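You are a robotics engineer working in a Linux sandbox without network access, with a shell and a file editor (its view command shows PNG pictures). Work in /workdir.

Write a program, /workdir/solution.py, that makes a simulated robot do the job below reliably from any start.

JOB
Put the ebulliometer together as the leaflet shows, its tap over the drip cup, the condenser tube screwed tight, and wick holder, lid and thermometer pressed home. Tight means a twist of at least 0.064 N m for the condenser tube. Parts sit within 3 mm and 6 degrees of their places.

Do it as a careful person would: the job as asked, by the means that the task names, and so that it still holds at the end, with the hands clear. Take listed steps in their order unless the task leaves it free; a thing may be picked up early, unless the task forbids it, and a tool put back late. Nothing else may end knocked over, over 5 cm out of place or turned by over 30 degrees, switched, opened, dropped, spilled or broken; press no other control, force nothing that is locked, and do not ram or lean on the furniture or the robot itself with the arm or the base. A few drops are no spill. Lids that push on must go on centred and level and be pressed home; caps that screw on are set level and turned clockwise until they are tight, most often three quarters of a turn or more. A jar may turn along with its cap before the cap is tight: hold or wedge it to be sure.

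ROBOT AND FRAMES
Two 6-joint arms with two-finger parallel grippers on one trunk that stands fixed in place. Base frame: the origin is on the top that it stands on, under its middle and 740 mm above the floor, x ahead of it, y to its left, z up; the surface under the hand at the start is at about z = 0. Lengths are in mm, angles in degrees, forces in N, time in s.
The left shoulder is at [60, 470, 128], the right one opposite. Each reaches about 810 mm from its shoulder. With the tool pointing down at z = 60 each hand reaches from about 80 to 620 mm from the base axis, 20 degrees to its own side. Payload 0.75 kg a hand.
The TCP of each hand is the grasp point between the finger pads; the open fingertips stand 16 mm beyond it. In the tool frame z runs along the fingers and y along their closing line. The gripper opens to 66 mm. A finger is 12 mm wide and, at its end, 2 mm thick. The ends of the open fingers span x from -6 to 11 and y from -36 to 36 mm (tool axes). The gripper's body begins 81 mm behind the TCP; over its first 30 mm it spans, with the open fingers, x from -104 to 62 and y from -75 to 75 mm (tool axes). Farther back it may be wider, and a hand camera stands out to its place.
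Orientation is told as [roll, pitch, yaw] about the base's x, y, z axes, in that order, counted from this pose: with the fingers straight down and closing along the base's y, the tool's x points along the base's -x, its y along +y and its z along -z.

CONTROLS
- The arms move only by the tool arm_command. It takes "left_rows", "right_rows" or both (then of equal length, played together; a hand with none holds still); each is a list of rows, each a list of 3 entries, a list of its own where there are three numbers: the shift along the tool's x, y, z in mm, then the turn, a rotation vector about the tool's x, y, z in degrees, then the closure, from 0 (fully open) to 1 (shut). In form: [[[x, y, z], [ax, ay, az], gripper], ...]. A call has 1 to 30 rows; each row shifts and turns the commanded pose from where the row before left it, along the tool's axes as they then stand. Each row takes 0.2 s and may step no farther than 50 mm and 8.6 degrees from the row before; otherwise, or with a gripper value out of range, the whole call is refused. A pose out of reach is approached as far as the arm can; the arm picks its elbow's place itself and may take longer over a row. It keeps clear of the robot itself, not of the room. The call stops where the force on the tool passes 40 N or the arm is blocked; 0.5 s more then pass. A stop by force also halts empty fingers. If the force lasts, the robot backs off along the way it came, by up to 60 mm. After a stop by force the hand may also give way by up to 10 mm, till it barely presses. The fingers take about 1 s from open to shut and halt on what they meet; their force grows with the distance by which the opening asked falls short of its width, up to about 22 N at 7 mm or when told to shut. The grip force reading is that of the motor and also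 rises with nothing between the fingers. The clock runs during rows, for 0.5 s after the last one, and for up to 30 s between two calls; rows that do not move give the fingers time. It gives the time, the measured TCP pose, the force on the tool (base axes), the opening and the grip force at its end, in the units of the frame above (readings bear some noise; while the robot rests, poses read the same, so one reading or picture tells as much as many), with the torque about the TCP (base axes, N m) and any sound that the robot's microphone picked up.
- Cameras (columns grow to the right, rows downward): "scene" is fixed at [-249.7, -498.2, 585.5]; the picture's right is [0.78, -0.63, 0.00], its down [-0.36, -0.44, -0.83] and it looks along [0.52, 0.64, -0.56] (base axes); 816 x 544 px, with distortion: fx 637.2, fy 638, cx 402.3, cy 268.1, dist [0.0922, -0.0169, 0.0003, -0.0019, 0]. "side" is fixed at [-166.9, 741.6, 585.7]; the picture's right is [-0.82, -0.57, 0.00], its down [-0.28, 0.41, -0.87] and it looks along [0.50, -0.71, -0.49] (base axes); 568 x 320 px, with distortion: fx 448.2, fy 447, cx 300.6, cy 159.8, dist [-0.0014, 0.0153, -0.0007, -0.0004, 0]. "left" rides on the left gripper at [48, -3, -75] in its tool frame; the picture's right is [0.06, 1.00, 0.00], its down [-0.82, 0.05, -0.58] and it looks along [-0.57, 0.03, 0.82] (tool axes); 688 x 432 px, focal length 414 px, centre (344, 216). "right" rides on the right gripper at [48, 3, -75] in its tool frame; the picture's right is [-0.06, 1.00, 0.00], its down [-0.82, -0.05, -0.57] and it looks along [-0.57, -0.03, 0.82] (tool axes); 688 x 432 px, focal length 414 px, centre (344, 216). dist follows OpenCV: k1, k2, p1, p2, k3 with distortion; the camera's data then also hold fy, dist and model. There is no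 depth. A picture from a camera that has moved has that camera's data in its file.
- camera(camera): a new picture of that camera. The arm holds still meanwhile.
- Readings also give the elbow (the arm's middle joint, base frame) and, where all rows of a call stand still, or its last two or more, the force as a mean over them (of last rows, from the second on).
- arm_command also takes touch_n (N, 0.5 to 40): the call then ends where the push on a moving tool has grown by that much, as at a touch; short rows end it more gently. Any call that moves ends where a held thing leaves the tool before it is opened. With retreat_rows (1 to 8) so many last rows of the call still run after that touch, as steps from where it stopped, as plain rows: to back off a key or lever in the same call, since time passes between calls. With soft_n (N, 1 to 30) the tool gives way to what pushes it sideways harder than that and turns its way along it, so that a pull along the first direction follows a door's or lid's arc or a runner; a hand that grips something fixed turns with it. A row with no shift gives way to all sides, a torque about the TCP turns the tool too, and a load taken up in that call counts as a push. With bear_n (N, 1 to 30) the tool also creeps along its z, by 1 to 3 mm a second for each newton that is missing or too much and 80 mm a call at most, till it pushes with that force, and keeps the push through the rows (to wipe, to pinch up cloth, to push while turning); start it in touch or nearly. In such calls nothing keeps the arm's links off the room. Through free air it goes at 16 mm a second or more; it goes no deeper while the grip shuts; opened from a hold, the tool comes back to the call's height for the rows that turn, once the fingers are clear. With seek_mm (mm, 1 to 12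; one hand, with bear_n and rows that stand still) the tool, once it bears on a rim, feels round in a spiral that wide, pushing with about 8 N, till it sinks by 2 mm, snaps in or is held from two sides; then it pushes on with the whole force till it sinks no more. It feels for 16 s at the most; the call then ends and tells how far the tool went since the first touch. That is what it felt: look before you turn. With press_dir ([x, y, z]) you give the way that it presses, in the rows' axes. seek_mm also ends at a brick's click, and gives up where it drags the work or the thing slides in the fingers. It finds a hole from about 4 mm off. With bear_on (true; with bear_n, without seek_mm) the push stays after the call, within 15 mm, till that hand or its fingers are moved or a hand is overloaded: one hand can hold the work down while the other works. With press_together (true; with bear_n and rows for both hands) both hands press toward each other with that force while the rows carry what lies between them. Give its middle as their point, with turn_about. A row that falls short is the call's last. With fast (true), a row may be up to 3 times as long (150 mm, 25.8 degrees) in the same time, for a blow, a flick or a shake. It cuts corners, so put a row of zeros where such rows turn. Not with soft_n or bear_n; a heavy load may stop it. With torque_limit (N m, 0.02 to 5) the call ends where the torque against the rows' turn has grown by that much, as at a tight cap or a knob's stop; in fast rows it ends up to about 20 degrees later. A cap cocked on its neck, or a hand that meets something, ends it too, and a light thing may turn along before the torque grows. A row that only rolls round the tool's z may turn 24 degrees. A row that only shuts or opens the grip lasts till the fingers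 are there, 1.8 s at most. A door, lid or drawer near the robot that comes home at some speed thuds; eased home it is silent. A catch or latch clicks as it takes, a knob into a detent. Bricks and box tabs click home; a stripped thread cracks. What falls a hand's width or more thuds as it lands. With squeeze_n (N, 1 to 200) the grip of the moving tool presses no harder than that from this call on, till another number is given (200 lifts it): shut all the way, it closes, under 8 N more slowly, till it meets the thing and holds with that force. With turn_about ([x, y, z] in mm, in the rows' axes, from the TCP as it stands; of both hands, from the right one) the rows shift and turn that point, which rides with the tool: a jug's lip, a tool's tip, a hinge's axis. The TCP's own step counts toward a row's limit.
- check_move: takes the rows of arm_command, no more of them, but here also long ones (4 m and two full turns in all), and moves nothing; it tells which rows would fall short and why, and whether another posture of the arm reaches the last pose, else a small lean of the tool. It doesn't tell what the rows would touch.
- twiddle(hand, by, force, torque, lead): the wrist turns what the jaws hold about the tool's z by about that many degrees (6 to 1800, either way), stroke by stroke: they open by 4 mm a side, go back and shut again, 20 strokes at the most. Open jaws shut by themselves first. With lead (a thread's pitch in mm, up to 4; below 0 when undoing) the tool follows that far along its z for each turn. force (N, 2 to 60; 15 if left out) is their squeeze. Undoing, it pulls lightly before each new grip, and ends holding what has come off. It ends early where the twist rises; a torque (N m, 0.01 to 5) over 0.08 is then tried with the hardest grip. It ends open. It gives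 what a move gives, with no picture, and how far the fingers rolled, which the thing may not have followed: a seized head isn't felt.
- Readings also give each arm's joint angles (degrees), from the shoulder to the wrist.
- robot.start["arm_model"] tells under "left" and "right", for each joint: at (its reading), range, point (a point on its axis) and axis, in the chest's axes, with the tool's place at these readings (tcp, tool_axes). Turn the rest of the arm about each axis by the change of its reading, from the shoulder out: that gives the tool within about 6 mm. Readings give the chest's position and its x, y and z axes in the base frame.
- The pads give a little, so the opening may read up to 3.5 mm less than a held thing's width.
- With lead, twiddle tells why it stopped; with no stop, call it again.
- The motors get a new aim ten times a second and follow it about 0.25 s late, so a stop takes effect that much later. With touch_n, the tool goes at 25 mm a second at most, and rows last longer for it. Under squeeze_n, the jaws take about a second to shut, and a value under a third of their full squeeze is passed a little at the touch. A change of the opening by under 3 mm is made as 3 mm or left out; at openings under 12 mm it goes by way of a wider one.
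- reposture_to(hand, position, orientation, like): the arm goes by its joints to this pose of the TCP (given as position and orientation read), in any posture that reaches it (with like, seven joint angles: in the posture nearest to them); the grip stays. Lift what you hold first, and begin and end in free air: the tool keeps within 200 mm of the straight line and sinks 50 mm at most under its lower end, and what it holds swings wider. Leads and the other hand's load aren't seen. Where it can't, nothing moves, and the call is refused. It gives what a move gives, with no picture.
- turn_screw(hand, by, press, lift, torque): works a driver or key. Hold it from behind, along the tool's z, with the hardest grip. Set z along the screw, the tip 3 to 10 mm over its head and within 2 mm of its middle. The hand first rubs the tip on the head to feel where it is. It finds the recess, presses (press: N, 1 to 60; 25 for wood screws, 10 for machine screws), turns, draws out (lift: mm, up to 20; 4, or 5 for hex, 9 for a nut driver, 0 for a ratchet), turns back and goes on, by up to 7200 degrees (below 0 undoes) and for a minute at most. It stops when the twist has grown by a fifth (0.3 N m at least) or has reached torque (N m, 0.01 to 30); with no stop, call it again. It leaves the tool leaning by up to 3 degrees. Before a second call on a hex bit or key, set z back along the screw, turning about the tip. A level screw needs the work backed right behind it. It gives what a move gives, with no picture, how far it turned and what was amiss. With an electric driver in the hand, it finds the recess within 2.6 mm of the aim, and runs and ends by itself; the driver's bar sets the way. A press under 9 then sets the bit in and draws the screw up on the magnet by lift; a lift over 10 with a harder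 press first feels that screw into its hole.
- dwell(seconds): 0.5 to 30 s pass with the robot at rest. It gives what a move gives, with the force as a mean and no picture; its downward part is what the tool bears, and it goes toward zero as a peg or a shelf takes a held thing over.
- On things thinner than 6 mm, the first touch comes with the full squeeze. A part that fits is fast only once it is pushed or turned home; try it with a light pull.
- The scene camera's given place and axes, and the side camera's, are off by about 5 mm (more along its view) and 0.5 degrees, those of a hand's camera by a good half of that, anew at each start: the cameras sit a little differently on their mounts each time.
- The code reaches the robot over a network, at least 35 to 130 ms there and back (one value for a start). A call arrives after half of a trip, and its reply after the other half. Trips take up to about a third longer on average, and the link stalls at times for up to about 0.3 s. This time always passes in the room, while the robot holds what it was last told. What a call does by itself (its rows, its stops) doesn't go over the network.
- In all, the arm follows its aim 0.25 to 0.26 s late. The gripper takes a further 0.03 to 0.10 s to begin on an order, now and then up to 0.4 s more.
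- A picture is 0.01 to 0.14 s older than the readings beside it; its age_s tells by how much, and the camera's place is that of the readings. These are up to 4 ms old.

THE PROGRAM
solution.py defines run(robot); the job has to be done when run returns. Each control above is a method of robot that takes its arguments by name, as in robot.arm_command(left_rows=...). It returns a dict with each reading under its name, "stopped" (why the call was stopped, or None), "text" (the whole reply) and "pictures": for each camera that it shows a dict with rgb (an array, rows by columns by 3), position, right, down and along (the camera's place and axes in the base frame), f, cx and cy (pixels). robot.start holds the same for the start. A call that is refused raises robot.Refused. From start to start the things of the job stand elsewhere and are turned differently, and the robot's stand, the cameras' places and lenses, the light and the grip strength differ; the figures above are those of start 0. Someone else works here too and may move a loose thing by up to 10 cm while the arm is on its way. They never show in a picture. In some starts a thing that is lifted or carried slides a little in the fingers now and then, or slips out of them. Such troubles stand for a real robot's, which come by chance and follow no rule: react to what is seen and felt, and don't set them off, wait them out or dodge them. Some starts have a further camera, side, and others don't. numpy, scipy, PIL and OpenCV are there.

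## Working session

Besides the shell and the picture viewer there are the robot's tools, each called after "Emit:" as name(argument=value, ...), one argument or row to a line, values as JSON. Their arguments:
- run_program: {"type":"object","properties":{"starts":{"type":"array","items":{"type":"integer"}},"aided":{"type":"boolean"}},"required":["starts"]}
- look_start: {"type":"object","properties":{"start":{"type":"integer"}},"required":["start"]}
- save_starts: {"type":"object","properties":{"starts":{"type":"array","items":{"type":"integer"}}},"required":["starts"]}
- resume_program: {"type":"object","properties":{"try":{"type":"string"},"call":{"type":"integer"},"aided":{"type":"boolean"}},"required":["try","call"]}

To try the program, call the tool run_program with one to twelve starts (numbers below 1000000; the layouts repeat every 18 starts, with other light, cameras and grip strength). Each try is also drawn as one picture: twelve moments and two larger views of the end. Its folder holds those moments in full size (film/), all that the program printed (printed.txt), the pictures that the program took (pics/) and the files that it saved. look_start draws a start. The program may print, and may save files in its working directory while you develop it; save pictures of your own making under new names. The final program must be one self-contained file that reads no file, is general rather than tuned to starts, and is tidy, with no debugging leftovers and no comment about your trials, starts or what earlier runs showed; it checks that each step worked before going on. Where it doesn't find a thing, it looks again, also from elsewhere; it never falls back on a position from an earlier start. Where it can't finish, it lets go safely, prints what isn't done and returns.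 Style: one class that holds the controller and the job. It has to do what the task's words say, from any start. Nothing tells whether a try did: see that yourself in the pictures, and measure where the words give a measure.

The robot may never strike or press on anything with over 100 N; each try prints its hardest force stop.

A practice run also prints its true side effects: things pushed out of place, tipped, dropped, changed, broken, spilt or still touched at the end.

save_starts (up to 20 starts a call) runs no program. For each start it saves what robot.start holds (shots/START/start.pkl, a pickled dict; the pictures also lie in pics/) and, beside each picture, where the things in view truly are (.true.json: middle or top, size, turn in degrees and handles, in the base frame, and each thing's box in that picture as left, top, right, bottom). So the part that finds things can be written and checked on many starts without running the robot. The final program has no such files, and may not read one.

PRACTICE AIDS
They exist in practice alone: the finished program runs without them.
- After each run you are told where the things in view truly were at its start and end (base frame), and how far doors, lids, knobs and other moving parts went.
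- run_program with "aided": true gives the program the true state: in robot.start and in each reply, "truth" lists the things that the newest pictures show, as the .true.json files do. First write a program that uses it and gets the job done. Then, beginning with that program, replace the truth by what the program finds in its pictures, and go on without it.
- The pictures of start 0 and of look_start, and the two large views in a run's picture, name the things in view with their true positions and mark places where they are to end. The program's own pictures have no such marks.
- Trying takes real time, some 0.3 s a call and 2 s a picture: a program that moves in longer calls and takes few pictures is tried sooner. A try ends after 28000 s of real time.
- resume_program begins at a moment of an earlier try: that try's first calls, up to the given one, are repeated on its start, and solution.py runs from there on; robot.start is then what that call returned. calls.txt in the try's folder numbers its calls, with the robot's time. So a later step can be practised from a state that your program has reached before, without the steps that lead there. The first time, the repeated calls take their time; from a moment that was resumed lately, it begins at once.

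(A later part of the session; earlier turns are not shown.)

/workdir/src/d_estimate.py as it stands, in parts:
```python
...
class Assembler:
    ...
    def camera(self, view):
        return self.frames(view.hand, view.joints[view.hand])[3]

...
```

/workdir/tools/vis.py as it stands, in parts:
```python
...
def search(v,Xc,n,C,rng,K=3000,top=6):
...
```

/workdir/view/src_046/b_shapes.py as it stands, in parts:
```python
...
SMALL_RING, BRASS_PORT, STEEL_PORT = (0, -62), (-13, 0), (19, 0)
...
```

```bash
cd /workdir && cat src/d_estimate.py
```

```text
# ---------------------------------------------------------------- the job

ARM_DOUBT = np.r_[7, 7, 5, radians([0.2, 0.2, 0.3, 0.7, 0.7, 0.7, 1.5, 2.5, 2.5]),
                  0.5, 0.5, 0.5, radians([0.12, 0.12, 0.12]), 3, 3, 3, radians([0.3, 0.3, 0.3])]
START_DOUBT = np.diag(np.r_[ARM_DOUBT, ARM_DOUBT, np.zeros(6 * len(SHAPES))] ** 2)
SLOTS = {"left": slice(0, 24), "right": slice(24, 48),  # where each arm and thing lies in the filter's state
         **{name: slice(48 + 6 * index, 54 + 6 * index) for index, name in enumerate(SHAPES)}}

RACKED = ("tube", "thermometer", "wick")
RACK_DEPTH = {"tube": 22, "thermometer": 16, "wick": 23}
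SEARCH_ORDER = ("foot", "rack", "leaflet", "boiler", "chimney", "lid", "cup", "jacket", "lamp", *RACKED)
GOOD_SUPPORT = 0.5  # the share of its edges that a thing must show in a picture
FAINT = {"lamp": 0.82, "jacket": 0.92, "tube": 0.92, "thermometer": 0.9}  # these show fewer of theirs
SURE = 0.8  # the evidence that ends a search
YAWS = spin(2, radians(np.arange(0, 360, 4)))
# Where a hand stands to see the table: heading from its shoulder toward the middle, reach of the
# tool, its own heading from there, and its lean.
SWEEP = np.array([(-10, 220, -120, -10), (20, 260, -140, -10), (40, 260, -120, -10), (80, 270, -120, -10),
                  (100, 330, -80, -10), (90, 400, -100, -10), (60, 330, -60, -10), (20, 400, -100, -10),
                  (20, 330, 40, -10), (30, 340, 40, 15), (70, 400, 160, -10), (62, 270, 0, 10)], float)

WALL_AHEAD, WALL_RIGHT = 700.0, -660.0
LIFT = 45.0
LEANS, HEADINGS = radians(np.arange(0, 80, 15)), radians(np.arange(-180, 180, 15))
WAYS_OUT = np.array([(0, 0, -55), (48, 0, -22), (-48, 0, -22)], float)
WAYS_IN = WAYS_OUT[:2]  # from these the hand's camera sees what is to be gripped

# How far a fitted part can shift (mm) and turn (degrees) in its seat.
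PLAY = {"foot": (0.8, 0.4), "lamp": (0.5, 0), "cup": (0.5, 0), "chimney": (0.4, 1), "boiler": (0.4, 1.5),
        "jacket": (0.3, 0)}
NUDGES = [(0, 0), (0, 0), (1.2, 0), (-1, 0.8)]  # the aim of each try at a seat
COLLAR, COLLAR_GAP, PITCH = shift(z=31.5), 32.0, 1.5
TIGHT = 0.18  # N m over the idle twist; leaves a margin for the friction of the joints
OVERTURN = radians(8)  # turned this far past the cup, the tap has pushed the chimney's slot into line
TOLERANCE, TURN_TOLERANCE = 3.0, radians(6)


def all_grips(name):
    return grips(STEPS[name].tips, LEANS[:, None], HEADINGS).reshape(-1, 4, 4)


def open_gap(name):
    """How far the fingers open round a part."""
    return min(OPEN, STEPS[name].width + 22)


class Assembler:
    def __init__(self, robot):
        self.robot = robot
        self.reading = robot.start
        self.rng = np.random.default_rng(0)
        self.error = {hand: np.zeros(24) for hand in SIDE}
        self.posture = {hand: self.joints(hand) for hand in SIDE}
        self.poses = {}  # in the base frame, or in the tool frame of the hand that holds the thing
        self.holder = {}
        self.votes = {}  # for each of the YAWS of a thing, how well it has matched the pictures
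        self.built = ["foot"]
        self.subject = None  # the part that is being worked on
        self.open_view = {}
        self.lost = set()
        self.origin = {}  # where each part was picked up
        self.grip = np.eye(4)  # how the part in hand was taken
        self.turn = np.eye(4)  # how it is to be turned on its seat
        self.watcher = "left"  # the hand that watches it
        self.snapped = False  # whether it was heard to snap in
        self.failed = []  # grips that have come to nothing
        self.closure = {hand: 0.0 for hand in SIDE}
        self.lead = {hand: np.zeros(6) for hand in SIDE}  # how far the commanded joints are ahead of the real ones
        self.cov = START_DOUBT.copy()

    # ------------------------------------------------------------ what is known

    def joints(self, hand):
        axes = Rotation.from_euler("xyz", self.reading[hand + "_orientation"], degrees=True).as_matrix()
        return solve_joints(hand, pose(self.reading[hand + "_position"], axes) @ DOWN)

    def gap(self, hand):
        return self.reading[hand + "_finger_gap"]

    def gaps(self):
        return {hand: self.gap(hand) for hand in SIDE}

    def frames(self, hand, joints=None):
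        return true_frames(hand, self.joints(hand) if joints is None else joints, self.error[hand])

    def tool(self, hand):
        return self.frames(hand)[2]

    def where(self, name, joints=None):
        hand = self.holder.get(name)
        if hand is None:
            return self.poses[name]
        return self.frames(hand, joints and joints[hand])[2] @ self.poses[name]

    def slopes(self, name, joints=None):
        """How a thing twists, in its own frame, with each entry of the filter's state."""
        slopes = np.zeros((6, len(self.cov)))
        slopes[:, SLOTS[name]] = np.eye(6)
        hand = self.holder.get(name)
        if hand:
            slopes[:, SLOTS[hand]] = adjoint(inv(self.poses[name])) @ error_slopes(
                hand, joints[hand] if joints else self.joints(hand), self.error[hand])[0]
        return slopes

    def assume(self, name, frame, doubt, on=None):
        """Starts the estimate of a thing anew; it shares the uncertainty of the thing it is on."""
        self.poses[name] = frame
        self.holder.pop(name, None)
        self.votes[name] = np.zeros(len(YAWS))
        slopes = np.zeros((6, len(self.cov)))
        if on:
            slopes[:, SLOTS[on]] = adjoint(inv(frame) @ self.poses[on])
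        self.rebase(name, slopes, doubt)

    def rebase(self, name, slopes, doubt):
        slot = SLOTS[name]
        self.cov[slot] = slopes @ self.cov
        self.cov[:, slot] = self.cov @ slopes.T
        self.cov[slot, slot] += doubt

    def hand_over(self, name, hand):
        """From now on a thing rides with this hand or, with None, stays where it is."""
        self.drift({side: self.joints(side) for side in SIDE})
        frame, slopes = self.where(name), self.slopes(name)
        self.holder.pop(name, None)
        if hand:
            self.holder[name] = hand
            frame = inv(self.tool(hand)) @ frame
            slopes[:, SLOTS[hand]] -= adjoint(inv(frame)) @ error_slopes(hand, self.joints(hand), self.error[hand])[0]
        self.poses[name] = frame
        self.rebase(name, slopes, 0)

    def unsettle(self, names, doubt, centre=np.eye(4)):
        """Allows for a common move of these things about a frame that is given in the first one's."""
        slopes = np.zeros((len(self.cov), 6))
        for name in names:
            slopes[SLOTS[name]] = adjoint(inv(self.where(name)) @ self.where(names[0]) @ centre)
        self.cov = self.cov + slopes @ doubt @ slopes.T

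    def stack(self, name):
        """A thing and the fitted parts that stand on it."""
        return [name] + [part for rider in self.built[1:] if STEPS[rider].base == name for part in self.stack(rider)]

    def jostle(self, scale=1.0):
        """Allows for the play that the fitted parts have in their seats."""
        for name, (across, yaw) in PLAY.items():
            if name in self.built:
                self.unsettle(self.stack(name), spread(scale * across, 0, 0, scale * yaw))

    def drift(self, joints):
        """The part of an arm's error that belongs to its posture fades as the arm moves."""
        for hand in SIDE:
            keep = np.exp(-norm(joints[hand] - self.posture[hand]) / 0.8)
            index = SLOTS[hand].start + np.arange(12, 18)
            self.error[hand][12:18] *= keep
            self.cov[index] *= keep
            self.cov[:, index] *= keep
            self.cov[index, index] += (1 - keep ** 2) * ARM_DOUBT[12:18] ** 2
        self.posture = joints

    def absorb(self, slopes, fit, floor):
        gain = self.cov @ slopes.T @ inv(np.eye(6) + fit.information @ (slopes @ self.cov @ slopes.T + floor))
        self.cov = self.cov - gain @ fit.information @ slopes @ self.cov
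        self.cov = (self.cov + self.cov.T) / 2
        step = gain @ fit.pull
        self.error = {hand: error + step[SLOTS[hand]] for hand, error in self.error.items()}
        self.poses = {name: frame @ twist(step[SLOTS[name]]) for name, frame in self.poses.items()}

    def belief(self):
        return deepcopy((self.cov, self.error, self.poses, self.votes, self.posture))

    def restore(self, belief):
        self.cov, self.error, self.poses, self.votes, self.posture = deepcopy(belief)

    # ------------------------------------------------------------ seeing

    def add_view(self, picture, hand):
        view = make_view(picture, hand, {side: self.joints(side) for side in SIDE}, self.gaps())
        if view.gaps[hand] > OPEN - 2:
            self.observe_fingers(view)
            self.open_view[hand] = view
        mask_fingers(view, MOUNT[hand] @ twist(self.error[hand][18:]))
        return view

    def observe_fingers(self, view):
        """The open fingers show how the camera sits on the hand."""
        frame = inv(MOUNT[view.hand] @ twist(self.error[view.hand][18:]))
        samples = finger_shape(view.gaps[view.hand]).samples
        samples = samples[view.free[pixel_index(view, project(view, placed(frame, samples[:, :3])))]]
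        slopes = np.zeros((6, len(self.cov)))
        slopes[:, SLOTS[view.hand]][:, 18:] = -adjoint(inv(frame))
        floor = spread(0.7, tilt=0.4)
        prior = slopes @ self.cov @ slopes.T + floor
        fit = self.best_fit(view, frame, lambda _: (samples[:, :3], samples[:, 3:6]), prior)
        if fit and fit.support > GOOD_SUPPORT:
            self.absorb(slopes, fit, floor)

    def camera(self, view):
        return self.frames(view.hand, view.joints[view.hand])[3]

    def unhidden(self, view, name, points):
        """The indices of those points of a thing that neither the robot nor another thing hides."""
        other, camera = OTHER[view.hand], self.camera(view)
        balls = np.vstack([FIXED_BALLS, arm_balls(self.frames(other, view.joints[other]), view.gaps[other])])
        index = np.flatnonzero(~hidden_by_balls(balls, points, camera[:3, 3]).any(1))
        for blocker in self.poses.keys() - {name}:
            local, solid = inv(self.where(blocker, view.joints)), SHAPES[blocker]
            targets, source = placed(local, points[index]), (local @ camera)[:3, 3]
            if hidden_by_balls(np.array([[*solid.centre, solid.radius]]), targets, source).any():
                index = index[~hidden_by_shape(solid, targets, source)]
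        return index

    def visible_edges(self, view, name, frame):
        """Points and directions of the edges that show when a thing has this pose before the camera."""
        form, eye = SHAPES[name], inv(frame)[:3, 3]
        points = edge_points(form.samples, eye)
        seen = placed(frame, points)
        index = np.flatnonzero((seen[:, 2] > 25) & view.free[pixel_index(view, project(view, seen))])
        if len(index):
            index = index[~hidden_by_shape(form, points[index], eye)]
            index = index[self.unhidden(view, name, placed(self.camera(view), seen[index]))]
        return points[index], form.samples[index, 3:6]

    def best_fit(self, view, frame, edges_at, prior):
        points, directions = edges_at(frame)
        if len(points) < 14:
            return None
        fits = []
        starts = search_twists(view, frame, points, directions, prior, self.rng)
        if starts.any():
            points, directions = edges_at(frame @ twist(starts[0]))
        if len(points) < 14:
            return None
        for start in starts:
            fit = fit_edges(view, frame, points, directions, prior, start)
            fit.merit = fit.support - 0.004 * fit.twist @ solve(prior + 1e-12 * np.eye(6), fit.twist)
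            fits.append(fit)
        return max(fits, key=lambda fit: fit.merit)

    def sighting(self, view, name):
        """The pose of a thing before the camera, its slopes and the error that any one picture leaves."""
        frame = inv(self.camera(view)) @ self.where(name, view.joints)
        centre = placed(frame, SHAPES[name].centre[None])[0]
        if norm(centre) > 900 or (abs(centre[:2]) > (0.85, 0.55) * centre[2:] + 1.3 * SHAPES[name].radius).any():
            return None
        slopes = self.slopes(name, view.joints)
        slopes[:, SLOTS[view.hand]] -= adjoint(inv(frame)) @ error_slopes(
            view.hand, view.joints[view.hand], self.error[view.hand])[1]
        sight = np.r_[centre @ frame[:3, :3], 0, 0, 0]
        floor = spread(0.1 + 0.0005 * norm(centre), tilt=0.25) * (25 if name == "leaflet" else 1)
        return frame, slopes, floor + np.outer(sight, sight) * 0.006 ** 2

    def vote(self, view, name, frame):
        """Counts what a picture says for each turn of a thing about its axis, and turns the thing
        if another one than its own is ahead. Tells if it did."""
        tolerance = max(1.5, 0.8 * view.focal / norm(placed(frame, SHAPES[name].centre[None])))
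        votes = self.votes[name] + [turn_support(view, option, *self.visible_edges(view, name, option), tolerance)
                                    for option in frame @ YAWS]
        best = votes.argmax() if votes.max() > votes[[-2, -1, 0, 1, 2]].max() + 1.5 else 0
        self.votes[name] = np.roll(votes - votes.max(), -best).clip(-40)
        if best:
            for poses in (self.poses, self.origin):
                if name in poses:
                    poses[name] = poses[name] @ YAWS[best]
            self.rebase(name, adjoint(inv(YAWS[best])) @ np.eye(len(self.cov))[SLOTS[name]], spread(1, 0, 0, 4))
        return best != 0

    def is_calibrated(self, hand):
        """Till the bend of its wrist is known, a sliver of a thing could fit anywhere in a hand's picture."""
        return self.cov.diagonal()[SLOTS[hand]][10] < radians(1.5) ** 2

    def observe(self, view, name, voting=True):
        """Fits a thing to a picture and, if it fits, corrects all that is known. Gives the fit, or
        None where too little of the thing shows."""
        self.drift(view.joints)
        sighting = self.sighting(view, name)
        if sighting is None:
            return None
        frame, slopes, floor = sighting
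        fit = self.best_fit(view, frame, partial(self.visible_edges, view, name), slopes @ self.cov @ slopes.T + floor)
        if fit is None or fit.count < 60 and not self.is_calibrated(view.hand):
            return None
        fit.support /= FAINT.get(name, 1)
        if fit.support > 0.4 and voting and name in ("chimney", "boiler") and name not in self.built:
            if self.vote(view, name, frame @ twist(fit.twist)):
                return self.observe(view, name, False)
        if fit.support > GOOD_SUPPORT:
            self.absorb(slopes, fit, floor)
        return fit

    def foresee(self, view, name):
        """Narrows the uncertainty as a picture that is yet to be taken would."""
        sighting = self.sighting(view, name)
        if sighting:
            frame, slopes, floor = sighting
            points, directions = self.visible_edges(view, name, frame)
            if len(points) > 25:
                rates = edge_slopes(view, frame, points, directions)[2]
                noise = (0.6 + (2 * MODEL_ERROR * view.focal / norm(frame[:3, 3])) ** 2) * (1 + len(points) / 150)
                self.absorb(slopes, SimpleNamespace(information=rates.T @ rates / noise, pull=np.zeros(6)), floor)

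    def allow_jump(self, name):
        if name in self.holder:
            self.loosen(name, 4)
        else:
            self.unsettle([name], spread(4, 1.5, 2), pose(SHAPES[name].centre))

    def watch(self, view, name):
        """Observes a thing, and allows for a jump where a pose well off its estimate fits clearly better.
        Such a pose stays in doubt till further pictures bear it out."""
        before = self.belief()
        fit = self.observe(view, name)
        if fit and fit.support < 0.75:
            after = self.belief()
            self.restore(before)
            self.allow_jump(name)
            wide = self.observe(view, name, False)
            if wide and wide.support > max(fit.support + 0.12, GOOD_SUPPORT + 0.1):
                self.allow_jump(name)
                return wide
            self.restore(after)
        return fit

    def observe_all(self, view):
        """Observes the best known things first and the subject last."""
        variances = self.cov.diagonal()
        names = sorted(self.poses, key=lambda name: (name == self.subject, variances[SLOTS[name]].sum()))
        return {name: (self.watch if name == self.subject else self.observe)(view, name) for name in names}

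    def evidence(self, name, views):
        """How well the pictures bear out the assumed pose of a thing; they refine it on the way."""
        total = 0.0
        for view in views:
            fit = self.observe(view, name)
            if fit:
                total += (fit.support - GOOD_SUPPORT) * min(1.0, 2.5 * fit.count / len(SHAPES[name].samples))
            if total < -0.2:
                break
        return total

    def candidates(self, name, last, views, fallen):
        """Poses that a thing may have: its last one, in its seat, in the rack, on the table, or as it may
        have fallen. Each comes with its doubt in level axes, what it stands on, and the pictures."""
        if last is not None:
            yield last, spread(2, 1, 2), None, views
        if name in self.origin:
            rule = STEPS[name]
            yield self.seat(name) @ shift(z=rule.entry / 2), spread(2, rule.entry / 2, 4), rule.base, views
        if name in RACKED and "rack" in self.poses:
            for x in (-65, 0, 65):
                hole = self.poses["rack"] @ shift(x, 0, RACK_DEPTH[name])
                if all(norm(hole - self.where(other)) > 30 for other in RACKED if other in self.poses):
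                    yield hole, spread(0.5, 5 if fallen else 0.4, 0.4, 0), "rack", views
        rests = [(np.eye(4), False)] * (name not in RACKED)
        if fallen:
            rests += [(rest, False) for rest in TOPPLED[name]] + [(rest, True) for rest in PROPPED[name]]
        guesses = [(support, frame, view) for rest, propped in rests for view in views
                   for support, frame in guess_poses(view, self.camera(view), SHAPES[name], rest,
                                                     partial(self.unhidden, view, name), self.rng)
                   if self.is_plausible(name, frame, propped)]
        for _, frame, view in sorted(guesses, key=lambda guess: -guess[0])[:7 + 5 * len(rests)]:
            level = frame[2, 2] > 0.999
            doubt = spread(15, 0.05, 0.05, 6 * (not SHAPES[name].round)) if level else spread(8, 1, 2.5, 6)
            yield frame, doubt, None, [view] + [other for other in views if other is not view]

    def find(self, name, views, fallen):
        """Keeps the pose of a thing that the pictures bear out best. Gives its evidence, or 0 without one."""
        last = self.poses.pop(name, None)
        before, best, most = self.belief(), None, 0.3 if fallen else 0.15
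        for frame, doubt, on, pictures in self.candidates(name, last, views, fallen):
            level = adjoint(inv(pose(axes=frame[:3, :3])))
            self.assume(name, frame, level @ doubt @ level.T, on)
            total = self.evidence(name, pictures)
            if total > most:
                best, most = self.belief(), total
            self.restore(before)
        self.restore(best or before)
        return most if best else 0

    def is_plausible(self, name, frame, propped):
        """The leaflet faces the robot. Another thing lies well before the wall and not inside a third one;
        if it is propped, it lies by its prop."""
        if name == "leaflet":
            return frame[:3, 1] @ frame[:3, 3] > 0
        points = np.vstack([frame[:3, 3] + 14 * Z, placed(frame, SHAPES[name].centre[None])])
        apart = np.min([(np.inf, np.inf)] + [distance_to_shape(SHAPES[other], placed(inv(self.where(other)), points))
                                             for other in self.poses], 0)
        return apart[0] > 0 and points[1, 0] < WALL_AHEAD - 25 and not (propped and apart[1] > SHAPES[name].radius)
```

```bash
cd /workdir && ls runs | tail -20; ls runs/047*388* | head; cat runs/047*388*/printed.txt; sed -n 615,665p runs/047*388*/calls.txt | cut -c1-220; cat build.sh; ls exp tools
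```

```text
046_start377
046_start378
046_start379
046_start380
046_start381
046_start382
046_start383
047_start384
047_start385
047_start386
047_start387
047_start388
047_start389
047_start390
047_start391
047_start392
047_start393
047_start394
047_start395
048_start388
calls.txt
film
film.png
pics
printed.txt
solution.py
Trying again: the left arm was stopped: stopped in row 2 (left hand): the held thing left the tool; the commanded pose is now the measured one.
Trying again: the fingers do not hold the boiler.
Trying again: the thermometer does not show in its seat.
The ebulliometer is assembled.
615 1006.5 s arm_command
616 1012.6 s arm_command
617 1012.7 s camera
618 1018.7 s arm_command
619 1018.7 s camera
620 1020.4 s arm_command
621 1020.5 s camera
622 1022.4 s arm_command
623 1026.2 s arm_command
624 1027.3 s arm_command
625 1027.4 s camera
626 1029.5 s arm_command
627 1029.6 s camera
628 1030.6 s arm_command
629 1031.3 s arm_command
630 1032.1 s arm_command
631 1032.8 s arm_command
632 1034.0 s arm_command
633 1034.8 s arm_command
634 1035.5 s arm_command
635 1036.2 s arm_command
636 1037.0 s arm_command
637 1037.8 s arm_command
638 1038.5 s arm_command
639 1039.7 s arm_command
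640 1039.7 s camera
641 1041.3 s arm_command
642 1042.5 s arm_command
643 1043.6 s arm_command
644 1044.8 s arm_command
645 1045.9 s arm_command
646 1047.1 s arm_command
647 1047.1 s camera
648 1049.3 s arm_command
649 1053.5 s arm_command
650 1054.6 s arm_command
651 1054.7 s camera
652 1056.1 s arm_command
653 1057.2 s arm_command
654 1058.6 s arm_command
655 1060.5 s arm_command
656 1062.7 s arm_command
657 1062.7 s camera
658 1065.0 s arm_command
659 1065.1 s camera
660 1068.3 s arm_command
661 1068.4 s camera
662 1071.4 s arm_command
663 1071.4 s camera
664 1073.1 s arm_command
665 1075.8 s arm_command
#!/bin/bash
# build.sh [experiment file]
cd /workdir
if [ -n "$1" ]; then cat src/[a-y]_*.py tools/devlib.py tools/dev.py "$1" > solution.py; else
python3 - <<'PY'
import glob,re
s=''.join(open(f).read() for f in sorted(glob.glob('src/[a-z]_*.py')))
s=s.replace('    def note(self, *words):\n        pass\n','')
s=re.sub(r'\n *self\.note\(.*','',s)
s=re.sub(r'\n{4,}','\n\n\n',s)
open('solution.py','w').write(s.rstrip()+'\n')
PY
fi
python3 -m py_compile solution.py
exp:
anew.py
base.py
base2.py
centre.py
drop.py
drops.py
e1.py
e2.py
e3.py
e4.py
faults.py
full.py
full2.py
probe.py
rim.py
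slips.py
stale.py

tools:
armfit.py
ba.py
ba2.py
centre.py
close.py
conf.py
core.py
crop.py
dev.py
devlib.py
dimfit.py
dims.json
drops.py
dropset.py
ed.py
elbows.py
final.py
grab.py
jumps.py
kin.py
layouts.py
leaf.py
low.py
medians.py
mkset.py
moves.py
moves2.py
natdrops.py
notes.py
ov.py
ovm.py
p127.py
parts.py
places.py
plate.py
plate2.py
plot.py
probe.py
probe2.py
propped.py
r107.py
r112.py
r112b.py
r112c.py
rect.py
refit.py
sheet.py
sheet2.py
slipview.py
stiff.py
sv.py
t1.py
t10.py
t11.py
t2.py
t3.py
t4.py
t5.py
t5b.py
t6.py
t7.py
t8.py
t9.py
tight.py
trace.py
truth.py
vis.py
whole.py
yaws.py
yawtrace.py
zoom.py
```

```bash
cd /workdir && grep -n "STEPS = " -A 22 src/b_shapes.py; grep -n "thermometer\|port" src/b_shapes.py | head -20; cat src/e_motion.py
```

```text
136:STEPS = {
137-    "lamp": step("foot", (0, 0, 14.7), 11.4, (0, 0, 40), 24.5, 18.6),
138-    "cup": step("foot", (*SMALL_RING, 14.7), 8.3, (0, 0, 45), 18, 32, squeeze=12),
139-    "wick": step("lamp", (0, 0, 23), 11.1, (0, 0, 40), 12.5, 18.3, press=24, rest=6.5),
140-    "chimney": step("foot", (0, 0, 15), 11.4, (0, 0, 85), 48, 57.3),
141-    "boiler": step("chimney", (0, 0, 57.1), 17, (0, 0, 50), 46, 58.4),
142-    "tube": step("boiler", (*BRASS_PORT, 74.6), 12.6, (0, 0, 40), 65, 9.6, rest=7.1),
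143-    "jacket": step("tube", (0, 0, 26.3), 76.1, (0, 0, 108), 36, 35.8),
144-    "lid": step("jacket", (0, 0, 54.3), 14, (0, 0, 58), 2.5, 43, press=16, rest=5),
145-    "thermometer": step("boiler", (*STEEL_PORT, 74.6), 18.4, (30, 0, 35), 112, 7, press=12, rest=9),
146-}
147-
148-
149-def resting(name, tilt, roll=0):
150-    """The pose of a part that rests on the table, tilted and rolled by so many degrees."""
151-    frame = spin(1, radians(tilt)) @ spin(2, radians(roll))
152-    return shift(z=-placed(frame, SHAPES[name].samples[:, :3])[:, 2].min()) @ frame
153-
154-
155-SLENDER = ("tube", "thermometer")  # these cannot stand by themselves
156-FOOT_TOP, RACK_TOP = 14.7, 34.0
157-# How a part may come to rest when it falls: its tilts on the table, first flat on its side; its tilts
158-# where it leans on something; its rolls; and the heights of the tops on which it may lie.
121:    "thermometer": shape(
145:    "thermometer": step("boiler", (*STEEL_PORT, 74.6), 18.4, (30, 0, 35), 112, 7, press=12, rest=9),
155:SLENDER = ("tube", "thermometer")  # these cannot stand by themselves
168:    "thermometer": ([91.5], (70, 77, 84, 98, 105), [0], [FOOT_TOP, RACK_TOP]),
    # ------------------------------------------------------------ moving

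    def joints_for(self, hand, tool):
        return true_joints(hand, tool, self.error[hand])

    def load_balls(self, hand):
        """Balls round what a hand holds, in its tool frame."""
        return np.vstack([np.zeros((0, 4))] + [moved_balls(self.poses[name], SHAPES[name].balls)
                                               for name, holder in self.holder.items() if holder == hand])

    def clearance(self, hand, joints):
        """The least room round an arm and its load, for each row of joints."""
        frames = self.frames(hand, joints)
        balls = np.concatenate([arm_balls(frames, self.gap(hand)), moved_balls(frames[2], self.load_balls(hand))], -2)
        return self.room(hand, balls).min(-1)

    def room(self, hand, balls, ignore=(), other_joints=None):
        """How far each ball of an arm keeps from the table, the things and the rest of the robot."""
        centres, other = balls[..., :3], OTHER[hand]
        behind_trunk = np.hypot((centres[..., 0] + 0.33 * centres[..., 2]).clip(0), centres[..., 1])
        room = np.min([centres[..., 2], WALL_AHEAD - centres[..., 0], centres[..., 1] - WALL_RIGHT, behind_trunk], 0)
        for name in self.poses:
            if name not in ignore and self.holder.get(name) != hand:
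                local, form = placed(inv(self.where(name)), centres), SHAPES[name]
                near = norm(local - form.centre, axis=-1) < form.radius + 110 + 60 * (name in self.lost)
                distance = distance_to_shape(form, local[near])
                if name in self.lost:  # it may be anywhere near its last place
                    distance = np.maximum(distance - 60, np.minimum(distance, balls[near][:, 3] + 10))
                room[near] = np.minimum(room[near], distance)
        robot = np.vstack([FIXED_BALLS, arm_balls(self.frames(other, other_joints), self.gap(other)) + [0, 0, 0, 15]])
        return np.minimum(room, distance_to_balls(robot, centres)) - balls[..., 3]

    def send(self, hand, rows, **options):
        self.reading = self.robot.arm_command(**{hand + "_rows": rows}, **options)
        self.snapped |= "snap" in str(self.reading.get("heard"))
        return self.reading["stopped"]

    def play(self, hand, path, rest=0, **options):
        """Sends the steps between the rows of joints, then some rows of rest. Tells why it stopped."""
        tools = link_frames(hand, np.vstack([path] + [path[-1]] * rest))[2]
        rows = [[step[:3].tolist(), np.degrees(step[3:]).tolist(), self.closure[hand]]
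                for step in untwist(inv(tools[:-1]) @ tools[1:])]
        before = self.joints(hand)
        for index in range(0, len(rows), 30):
            if self.send(hand, rows[index:index + 30], **options):
                break
        self.lead[hand] = self.lead[hand] + path[-1] - path[0] - (self.joints(hand) - before)
        return self.reading["stopped"]

    def move(self, hand, change, pace=40.0, rest=1, **options):
        """Changes the joints through free air, along a straight line between them."""
        before = self.joints(hand)
        tools = link_frames(hand, before + np.linspace(0, 1, 21)[:, None] * change)[2]
        steps = untwist(inv(tools[:-1]) @ tools[1:])
        count = int(20 * (norm(steps.reshape(-1, 2, 3), axis=2) / (pace, radians(8))).max()) + 1
        if count < 3:
            shares = np.linspace(0, 1, count + 1)
        else:  # with a gentle start and end
            shares = np.r_[0, np.linspace(0.4, count - 0.4, count + 1) / count, 1]
        stopped = self.play(hand, before + shares[:, None] * change, rest, **options)
        self.reset_lead(hand, before)
        return stopped

    def reset_lead(self, hand, before):
        """After a move through free air, each joint that has moved trails by its play."""
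        moved = self.joints(hand) - before
        self.lead[hand] = np.where(abs(moved) > radians(0.15), np.sign(moved) * JOINT_PLAY,
                                   self.lead[hand].clip(-JOINT_PLAY, JOINT_PLAY))

    def check_short(self, hand, tool):
        """Moves that are made without a planned route must not swing the hand round."""
        if tool is None or norm(untwist(inv(self.tool(hand)) @ tool)[3:]) > radians(22):
            raise RuntimeError(f"the {hand} hand is not placed for the next move")

    def step_to(self, hand, goal, **options):
        """One move toward the joints of the goal, with the play of each joint taken up."""
        change = goal - self.joints(hand)
        self.check_short(hand, self.frames(hand, goal)[2] if np.isfinite(goal).all() else None)
        taken_up = (np.sign(change) * JOINT_PLAY - self.lead[hand]) * (abs(change) / radians(0.1)).clip(0, 1) ** 2
        return self.move(hand, change + taken_up, **options)

    def settle(self, hand, tool, point, across, up, tries):
        """Steps toward a pose of the tool till this point of it is close enough, across and in height."""
        for _ in range(tries):
            miss = (placed(self.tool(hand), point[None]) - placed(tool, point[None]))[0]
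            turn = norm(untwist(inv(tool) @ self.tool(hand))[3:])
            if norm(miss[:2]) < across and abs(miss[2]) < up and turn < radians(0.6):
                return
            goal = self.joints_for(hand, tool)
            if np.isnan(goal).any() or self.step_to(hand, goal, pace=15):
                return

    def glide(self, hand, tool, pace=15.0):
        """Moves the tool along a straight line."""
        self.check_short(hand, tool)
        start = self.tool(hand)
        change = untwist(inv(start) @ tool)
        count = int(max(norm(change[:3]) / pace, norm(change[3:]) / radians(5))) + 1
        path = self.joints_for(hand, start @ twist(np.linspace(0, 1, count + 1)[:, None] * change))
        if np.isnan(path).any():
            raise RuntimeError("the way leads out of reach")
        heading = np.sign(path[1] - path[0]) * JOINT_PLAY
        path[1:] += (heading - self.lead[hand]) * (abs(path[-1] - path[0]) / radians(0.3)).clip(0, 1)
        stopped = self.play(hand, path, rest=1)
        self.reset_lead(hand, path[0])
        return stopped

    def route(self, hand, goal, detours=0):
        """Joint waypoints that lead to the goal with room to spare, or None. So many random
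        postures near each end are tried as well."""
        nodes = [self.joints(hand), goal]
        shares = np.linspace(0, 1, 17)[:, None]
        if self.clearance(hand, nodes[0] + shares * (goal - nodes[0])).min() > 40:
            return [goal]
        for end in nodes[:2]:
            tool = self.frames(hand, end)[2]
            inward = unit((SHOULDER[hand] - tool[:3, 3]) * [1, 1, 0])
            options = [self.joints_for(hand, pose(up * Z + back * inward) @ tool)
                       for up, back in ((50, 0), (20, 70), (110, 40), (170, 130))]
            if detours:
                near = end + self.rng.normal(size=(6 * detours, 6)) * self.rng.uniform(0.05, 0.4, (6 * detours, 1))
                options += list(near[(joint_margin(near) > 0) & (self.clearance(hand, near) > 20)][:detours])
            nodes += [option for option in options if joint_margin(option) > 0] + [np.r_[end[0], PARKED[1:5], end[5]]]
        nodes = np.array(nodes)
        first, second = np.triu_indices(len(nodes), 1)
        paths = nodes[first, None] + shares * (nodes[second] - nodes[first])[:, None]
        room = self.clearance(hand, paths)
        lengths = norm(np.diff(self.frames(hand, paths)[2][..., :3, 3], axis=1), axis=2).sum(1)
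        costs = np.full((len(nodes),) * 2, np.inf)
        costs[first, second] = costs[second, first] = np.where(
            room.min(1) > min(8, room[0, 0] - 2, room[0, -1] - 2),
            120 + lengths * (1 + (((45 - room).clip(0) / 12) ** 4).mean(1)), np.inf)
        previous = shortest_path(costs, indices=1, return_predecessors=True)[1]
        waypoints, index = [], previous[0]
        while index >= 0:
            waypoints.append(nodes[index])
            index = previous[index]
        return waypoints or None

    def travel(self, hand, goal):
        if np.isnan(goal).any():
            raise RuntimeError(f"the place is out of the {hand} arm's reach")
        waypoints = self.route(hand, goal) or self.route(hand, goal, 12)
        if waypoints is None:
            raise RuntimeError(f"the {hand} arm finds no free way")
        for waypoint in waypoints:
            stopped = self.move(hand, waypoint - self.joints(hand), pace=30 if hand in self.holder.values() else 45,
                                rest=int(waypoint is waypoints[-1]))
            if stopped:
                raise RuntimeError(f"the {hand} arm was stopped: {stopped}")

    def set_gap(self, hand, gap, **options):
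        self.closure[hand] = float(np.clip(1 - gap / OPEN, 0, 1))
        self.play(hand, self.joints(hand)[None], rest=2, **options)

    def park(self, hand):
        if abs(self.joints(hand) - PARKED).max() > 0.1:
            self.travel(hand, PARKED)

    # ------------------------------------------------------------ looking

    def shoot(self, hand):
        return self.add_view(self.robot.camera(camera=hand)["pictures"][hand], hand)

    def look(self, hand):
        """Fits all things to a new picture; one that is plainly gone from the table counts as lost."""
        fits = self.observe_all(self.shoot(hand))
        loose = fits.keys() - {"leaflet", self.subject, *RACKED, *self.built[1:]}
        self.lost |= {name for name in loose if fits[name] and fits[name].count >= 40 and fits[name].support < 0.1}
        return fits

    def lookouts(self, hand, point, dips, distances):
        """The joints at which a hand has room to face a point with its camera."""
        heading, dip, distance = (grid.ravel() for grid in np.meshgrid(HEADINGS, radians(dips), distances))
        tools = pointing(heading, radians(55) - dip)
        cameras = tools @ MOUNT[hand]
        tools[:, :3, 3] = point - cameras[:, :3, 3] - distance[:, None] * cameras[:, :3, 2]
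        joints = self.joints_for(hand, tools)
        joints = joints[joint_margin(joints) > radians(4)]
        return joints[self.clearance(hand, joints) > 28]

    def views_round(self, point, distances):
        """Pictures of the table round a point, from directions as unlike as the free hands allow."""
        views, eyes = [], []
        for hand in sorted(SIDE.keys() - self.holder.values(), key=lambda side: norm(SHOULDER[side] - point)):
            options = self.lookouts(hand, point, (40, 55, 70), distances)
            if len(options) and OTHER[hand] not in self.holder.values():
                self.park(OTHER[hand])
                options = self.lookouts(hand, point, (40, 55, 70), distances)
            for _ in range(min(len(options), 2 if views else 3)):
                places = self.frames(hand, options)[3][:, :3, 3]
                novelty = np.min([norm(places - eye, axis=1) for eye in eyes or [point]], 0)
                index = np.argmax(novelty + 0.5 * places[:, 2])
                if self.route(hand, options[index]):
                    self.travel(hand, options[index])
                    views.append(self.shoot(hand))
                eyes.append(places[index])
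        return views

    def relocate(self, name):
        """Finds again a thing that has been moved or dropped. Till it is sure, it looks round the last
        place, closely at the best guess, over the whole table and closely once more."""
        views = []
        for distances in ((330, 400), (210, 250), None, (210, 250)):
            if distances and name in self.poses:
                views += self.views_round(placed(self.poses[name], SHAPES[name].centre[None])[0] * [1, 1, 0], distances)
            elif not distances:
                views += self.sweep(1)
            evidence = self.refind(name, views)
            self.note("refind", name, evidence)
            if evidence > SURE and distances:
                break
        if not evidence:
            raise RuntimeError(f"the {name} is nowhere to be seen")
        self.lost.discard(name)

    def refind(self, name, views):
        """Looks for a thing in these pictures; what stands on it goes with it."""
        before, last = self.belief(), self.poses.get(name)
        riders = set(RACKED) - self.origin.keys() if name == "rack" else self.stack(name)[1:]
        offsets = {} if last is None else {rider: inv(last) @ self.poses.pop(rider)
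                                           for rider in sorted(self.poses.keys() & riders)}
        evidence = self.find(name, views, name in FALLS and name not in self.built)
        if not evidence:
            self.restore(before)
            return 0
        for rider, offset in offsets.items():
            if name == "rack" and self.poses[name][:, 0] @ last[:, 0] < 0:  # it looks the same both ways
                offset = spin(2, np.pi) @ offset
            self.assume(rider, self.poses[name] @ offset, spread(0.7, 0.3, 0.5), name)
        return evidence

    def sweep(self, scatter):
        """Pictures of the whole table from the free hands, taken from above all that stands on it."""
        views = []
        for hand, side in SIDE.items():
            self.park(OTHER[hand])
            if hand in self.holder.values():
                continue
            stands = SWEEP + scatter * self.rng.uniform((-10, -40, -30, 0), (10, 10, 30, 25), SWEEP.shape)
            for heading, reach, twirl, lean in stands:
                tool = (pose(SHOULDER[hand] * [1, 1, 0]) @ spin(2, side * radians(heading)) @ shift(reach, 0, 300)
                        @ pointing(side * radians(twirl), radians(lean)))
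                goal = self.joints_for(hand, tool)
                if joint_margin(goal) > 0 and self.clearance(hand, goal[None])[0] > 30:
                    self.travel(hand, goal)
                    views.append(self.shoot(hand))
        return views

    def recognise(self, views):
        """Finds all things afresh in these pictures, and calibrates both arms on them.
        Tells if the pictures of each hand bear out the result."""
        self.poses, self.cov = {}, START_DOUBT.copy()
        for error in self.error.values():
            error[:18] = 0
        for name in SEARCH_ORDER:
            self.find(name, views, False)
        self.cov = START_DOUBT.copy()
        for name, frame in self.poses.items():
            if name in RACKED:
                self.assume(name, frame, spread(0.5, 0.4, 0.4, 0), "rack" if "rack" in self.poses else None)
            else:
                self.assume(name, frame, spread(5, 0.05, 0.05, 0 if SHAPES[name].round else 2))
        supports = {hand: [] for hand in SIDE}
        for view in views:
            supports[view.hand] += [fit.support for fit in self.observe_all(view).values() if fit]
        self.note("supports", "", [np.median(values or [0]) for values in supports.values()])
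        return all(np.median(values or [0]) > GOOD_SUPPORT for values in supports.values())

    def survey(self):
        """Lifts the hands and looks over the table, again from other places while something is amiss."""
        for hand in SIDE:
            self.move(hand, (PARKED - self.joints(hand)) * [0, 1, 1, 1, 1, 0], rest=0)
        views = []
        for scatter in (0, 1, 1):
            views += self.sweep(scatter)
            if self.recognise(views) and len(self.poses) == len(SHAPES):
                break
        self.lost = SHAPES.keys() - self.poses.keys() - {"leaflet"}
```

```bash
cd /workdir && sed -n 95,135p src/b_shapes.py; cat > solution.py <<'EOF'
def run(robot):
    s = robot.start
    print({k: v for k, v in s.items() if k not in ("pictures", "truth", "text", "arm_model")})
    for hand in ("left", "right"):
        r = robot.camera(camera=hand)
        for t in r.get("truth", []):
            if any(w in str(t.get("name")) for w in ("thermo", "boiler")):
                print(hand, t)
EOF
```

```text
    "chimney": shape(
        [ring(radius, z, gap=SLOT) for radius in (28.7, 26) for z in (0, 74.5)] + [wall(28.7, 0, 74.5)]
        + [line(foot, foot + 74.5 * Z) for radius in (28.7, 26) for side in (1, -1)
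           for foot in [radius * np.array([side * np.sin(SLOT), -np.cos(SLOT), 0])]],
        [pipe(28.55, 0, 74.5, 26, gap=SLOT)], round_=False),
    "boiler": shape(
        [ring(29.4, 69.7), ring(27.45, 72.8), ring(29.4, 17.6), ring(21.7, -0.3),
         wall(29.3, 18, 69.3), wall(24.8, 5, 15),
         ring(9.5, 86.7, BRASS_PORT), ring(6.6, 86.9, BRASS_PORT), ring(9.4, 72.7, BRASS_PORT),
         ring(8.25, 92.7, STEEL_PORT), ring(5.6, 92.9, STEEL_PORT), ring(8.05, 72.7, STEEL_PORT),
         wall(9.35, 73, 87, BRASS_PORT), wall(8.05, 73, 93, STEEL_PORT),
         rod((0, -30, 11.1), (0, -54, 11.1), 4.85), rod((-10, -58.2, 28), (10, -58.2, 28), 2.5)],
        [pipe(21, 0, 4), pipe(25, 4, 17), pipe(29.1, 17, 69.5), pipe(27.5, 69.5, 72.7),
         pipe(9.35, 72.7, 86.7, 6.6, BRASS_PORT), pipe(8.05, 72.7, 92.7, 5.6, STEEL_PORT)],
        [block((-3, -62, 8), (3, -25, 14)), block((-12, -60, 26), (12, -56.5, 30))], False),
    "tube": shape(
        [ring(11, 26.5), ring(11.35, 12.8), ring(5, 102.3), ring(3.4, 104.5), ring(5, 26.6), ring(4.9, 2.5),
         ring(3.6, 0.7), wall(12.1, 14, 25), wall(4.9, 27, 102), wall(4.9, 3, 12)],
        [pipe(3.6, 0.7, 2.5), pipe(4.9, 2.5, 12.8), pipe(11.3, 12.8, 25.5), pipe(11, 25.5, 26.5),
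         pipe(4.9, 26.5, 102.3)]),
    "jacket": shape(
        [ring(18, 62.2), ring(14.7, 62.2), ring(17.95, 0), ring(6.5, 0), wall(17.85, 0, 62)],
        [pipe(17.85, 0, 3, 5.5), pipe(17.85, 3, 62.2, 14.7)]),
    "lid": shape(
        [ring(21.5, 12.9), ring(5.65, 13), ring(21.3, 0), ring(18.4, 0), wall(21.4, 0, 12.9)],
        [pipe(21.3, 0, 8, 18.4), pipe(21.3, 8, 12.9, 5.7)]),
    "thermometer": shape(
        [ring(7.55, 32.9), ring(6.3, 34.5), ring(7.5, 18.4), ring(3.4, 176.6), ring(2.2, 0.8), wall(7.45, 18.4, 32.9),
         wall(3.7, 35, 176), wall(3.35, 3, 18)],
        [pipe(3.4, 3, 18.4), pipe(7.4, 18.4, 32.9), pipe(3.7, 32.9, 176.6)]),
}


def step(base, seat, entry, arrival, tips, width, squeeze=200, press=0, rest=2.5):
    """How a part goes on its base. It is brought to the arrival first, its fit begins at the height of
    entry, and it stands by itself below that of rest, all from its seat. The fingertips take it at the
    height of tips, where it has this width. A part that snaps in is pressed with this force at least."""
    return SimpleNamespace(base=base, seat=shift(*seat), entry=entry, arrival=shift(*arrival), tips=tips, width=width,
                           squeeze=squeeze, press=press, rest=rest)
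```

Emit:
resume_program(
  try="047_start388",
  call=627,
  aided=true,
)

```text
start 388: the program ran to its end; ended at 1030 s after 2 calls; force stops 0; side effects: eb thermometer is still touched; picture: runs/049_start388/film.png
truly, at the start (base frame, mm): ebulliometer foot middle [209.0, -12.0, 13.0], turned -78.0 degrees; spirit lamp middle [139.0, -154.0, 17.0], turned -45.0 degrees; slotted chimney middle [206.0, 252.0, 38.0], turned -92.0 degrees; copper boiler middle [361.0, 270.0, 47.0], turned 107.0 degrees; cooling jacket middle [296.0, -211.0, 31.0], turned -161.0 degrees; drip cup middle [397.0, 169.0, 19.0], turned -96.0 degrees; wick holder middle [405.0, -125.0, 38.0], turned -101.0 degrees; condenser tube middle [393.0, -189.0, 74.0], turned -101.0 degrees; jacket lid middle [346.0, -35.0, 7.0], turned -87.0 degrees; thermometer middle [381.0, -252.0, 105.0], turned -101.0 degrees; thermometer holder middle [393.0, -189.0, 17.0], turned -101.0 degrees; ebulliometer leaflet middle [565.0, 62.0, 133.0], turned -94.0 degrees
truly, at the end (base frame, mm): ebulliometer foot middle [209.0, -12.0, 13.0], turned -78.0 degrees; spirit lamp middle [229.0, -6.0, 32.0], turned -112.0 degrees; slotted chimney middle [229.0, -8.0, 53.0], turned -78.0 degrees; copper boiler middle [213.0, -11.0, 119.0], turned -78.0 degrees; cooling jacket middle [226.0, 4.0, 204.0], turned -60.0 degrees; drip cup middle [169.0, -22.0, 34.0], turned 165.0 degrees; condenser tube middle [226.0, 5.0, 199.0], turned 40.0 degrees; jacket lid middle [226.0, 4.0, 234.0], turned -49.0 degrees; thermometer middle [233.0, -25.0, 266.0], turned 42.0 degrees; thermometer holder middle [392.0, -190.0, 17.0], turned -101.0 degrees; ebulliometer leaflet middle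 [565.0, 62.0, 133.0], turned -94.0 degrees
{'stopped': None, 'time_s': 1029.6, 'left_position': [139.6, 10.7, 276.7], 'left_orientation': [-2.0, -15.1, -29.6], 'left_contact_force': [0.1, 9.5, -5.8], 'left_ft_torque': [-0.16, 0.05, -0.06], 'left_finger_gap': 65.1, 'left_grasp_force': 0.1, 'left_joint angles': [85.0, 15.5, 0.0, 61.4, -11.2, 92.8, 53.5], 'left_elbow': [71.9, 333.0, 401.0], 'right_position': [233.9, -27.3, 304.0], 'right_orientation': [0.6, -60.1, 115.7], 'right_contact_force': [-1.9, -2.7, -1.3], 'right_ft_torque': [-0.1, -0.02, 0.08], 'right_finger_gap': 5.7, 'right_grasp_force': 33.0, 'right_joint angles': [48.9, 4.4, 0.0, 89.2, 59.1, 68.8, -81.3], 'right_elbow': [114.1, -407.9, 423.1], 'chest position': [-0.2, -0.1, 128.0], 'chest axes': [[1.0, 0.0, 0.0], [0.0, 1.0, 0.0], [0.0, 0.0, 1.0]], 'taken': ''}
left {'name': 'copper boiler', 'centre': [213.0, -11.0, 119.0], 'size': [59.0, 93.0, 93.0], 'yaw': -78.0, 'tilt': 0, 'foot_top_z': [72.0, 165.0]}
left {'name': 'thermometer', 'centre': [233.0, -25.0, 266.0], 'size': [15.0, 15.0, 178.0], 'yaw': 42.0, 'tilt': 0, 'foot_top_z': [177.0, 355.0]}
left {'name': 'thermometer holder', 'centre': [392.0, -190.0, 17.0], 'size': [190.0, 50.0, 34.0], 'yaw': -101.0, 'tilt': 0, 'foot_top_z': [0.0, 34.0]}
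right {'name': 'copper boiler', 'centre': [213.0, -11.0, 119.0], 'size': [59.0, 93.0, 93.0], 'yaw': -78.0, 'tilt': 0, 'foot_top_z': [72.0, 165.0]}
right {'name': 'thermometer', 'centre': [233.0, -25.0, 266.0], 'size': [15.0, 15.0, 178.0], 'yaw': 42.0, 'tilt': 0, 'foot_top_z': [177.0, 355.0]}
right {'name': 'thermometer holder', 'centre': [392.0, -190.0, 17.0], 'size': [190.0, 50.0, 34.0], 'yaw': -101.0, 'tilt': 0, 'foot_top_z': [0.0, 34.0]}
```

```bash
cd /workdir && grep -n "STEEL_PORT" src/b_shapes.py | head -2; python3 -c "
import numpy as np,re
s=open('src/b_shapes.py').read()
exec(re.search(r'.*STEEL_PORT.* = .*',s).group(0))
a=np.radians(-78);R=np.array([[np.cos(a),-np.sin(a)],[np.sin(a),np.cos(a)]])
o=np.array([226,4.5])-R@np.array(BRASS_PORT)
print(o,o+R@np.array(STEEL_PORT))"
```

```text
68:SMALL_RING, BRASS_PORT, STEEL_PORT = (0, -62), (-13, 0), (19, 0)
104:         ring(8.25, 92.7, STEEL_PORT), ring(5.6, 92.9, STEEL_PORT), ring(8.05, 72.7, STEEL_PORT),
[228.70285198  -8.21591881] [232.65317411 -26.80072322]
```

Emit:
resume_program(
  try="047_start388",
  call=631,
  aided=true,
)

```text
start 388: the program ran to its end; ended at 1033 s after 2 calls; force stops 0; side effects: eb thermometer is still touched; picture: runs/050_start388/film.png
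truly, at the start (base frame, mm): ebulliometer foot middle [209.0, -12.0, 13.0], turned -78.0 degrees; spirit lamp middle [139.0, -154.0, 17.0], turned -45.0 degrees; slotted chimney middle [206.0, 252.0, 38.0], turned -92.0 degrees; copper boiler middle [361.0, 270.0, 47.0], turned 107.0 degrees; cooling jacket middle [296.0, -211.0, 31.0], turned -161.0 degrees; drip cup middle [397.0, 169.0, 19.0], turned -96.0 degrees; wick holder middle [405.0, -125.0, 38.0], turned -101.0 degrees; condenser tube middle [393.0, -189.0, 74.0], turned -101.0 degrees; jacket lid middle [346.0, -35.0, 7.0], turned -87.0 degrees; thermometer middle [381.0, -252.0, 105.0], turned -101.0 degrees; thermometer holder middle [393.0, -189.0, 17.0], turned -101.0 degrees; ebulliometer leaflet middle [565.0, 62.0, 133.0], turned -94.0 degrees
truly, at the end (base frame, mm): ebulliometer foot middle [209.0, -12.0, 13.0], turned -78.0 degrees; spirit lamp middle [229.0, -6.0, 32.0], turned -112.0 degrees; slotted chimney middle [229.0, -8.0, 53.0], turned -78.0 degrees; copper boiler middle [213.0, -11.0, 119.0], turned -78.0 degrees; cooling jacket middle [226.0, 4.0, 204.0], turned -60.0 degrees; drip cup middle [169.0, -22.0, 34.0], turned 165.0 degrees; condenser tube middle [226.0, 5.0, 199.0], turned 40.0 degrees; jacket lid middle [226.0, 4.0, 234.0], turned -49.0 degrees; thermometer middle [233.0, -26.0, 257.0], turned 42.0 degrees; thermometer holder middle [392.0, -190.0, 17.0], turned -101.0 degrees; ebulliometer leaflet middle [565.0, 62.0, 133.0], turned -94.0 degrees
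{'stopped': None, 'time_s': 1032.8, 'left_position': [139.5, 10.0, 276.8], 'left_orientation': [-2.0, -15.1, -29.5], 'left_contact_force': [-0.2, 7.0, -4.2], 'left_ft_torque': [-0.1, 0.04, -0.05], 'left_finger_gap': 65.1, 'left_grasp_force': 0.1, 'left_joint angles': [85.0, 15.6, 0.0, 61.2, -11.2, 92.8, 53.5], 'left_elbow': [72.2, 332.8, 401.0], 'right_position': [233.6, -28.2, 295.8], 'right_orientation': [0.8, -60.1, 115.8], 'right_contact_force': [4.9, 5.7, 1.6], 'right_ft_torque': [-0.04, 0.08, 0.13], 'right_finger_gap': 5.7, 'right_grasp_force': 33.2, 'right_joint angles': [48.8, 4.5, 0.0, 90.7, 59.8, 68.3, -82.9], 'right_elbow': [115.1, -408.0, 422.0], "right joints allow a turn about the tool's z of": [250.0, -90.0], 'chest position': [-0.2, -0.1, 128.0], 'chest axes': [[1.0, 0.0, 0.0], [0.0, 1.0, 0.0], [0.0, 0.0, 1.0]]}
left {'name': 'copper boiler', 'centre': [213.0, -11.0, 119.0], 'size': [59.0, 93.0, 93.0], 'yaw': -78.0, 'tilt': 0, 'foot_top_z': [72.0, 165.0]}
left {'name': 'thermometer', 'centre': [233.0, -26.0, 257.0], 'size': [15.0, 15.0, 178.0], 'yaw': 42.0, 'tilt': 0, 'foot_top_z': [168.0, 346.0]}
left {'name': 'thermometer holder', 'centre': [392.0, -190.0, 17.0], 'size': [190.0, 50.0, 34.0], 'yaw': -101.0, 'tilt': 0, 'foot_top_z': [0.0, 34.0]}
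right {'name': 'copper boiler', 'centre': [213.0, -11.0, 119.0], 'size': [59.0, 93.0, 93.0], 'yaw': -78.0, 'tilt': 0, 'foot_top_z': [72.0, 165.0]}
right {'name': 'thermometer', 'centre': [233.0, -26.0, 257.0], 'size': [15.0, 15.0, 178.0], 'yaw': 42.0, 'tilt': 0, 'foot_top_z': [168.0, 346.0]}
right {'name': 'thermometer holder', 'centre': [392.0, -190.0, 17.0], 'size': [190.0, 50.0, 34.0], 'yaw': -101.0, 'tilt': 0, 'foot_top_z': [0.0, 34.0]}
```

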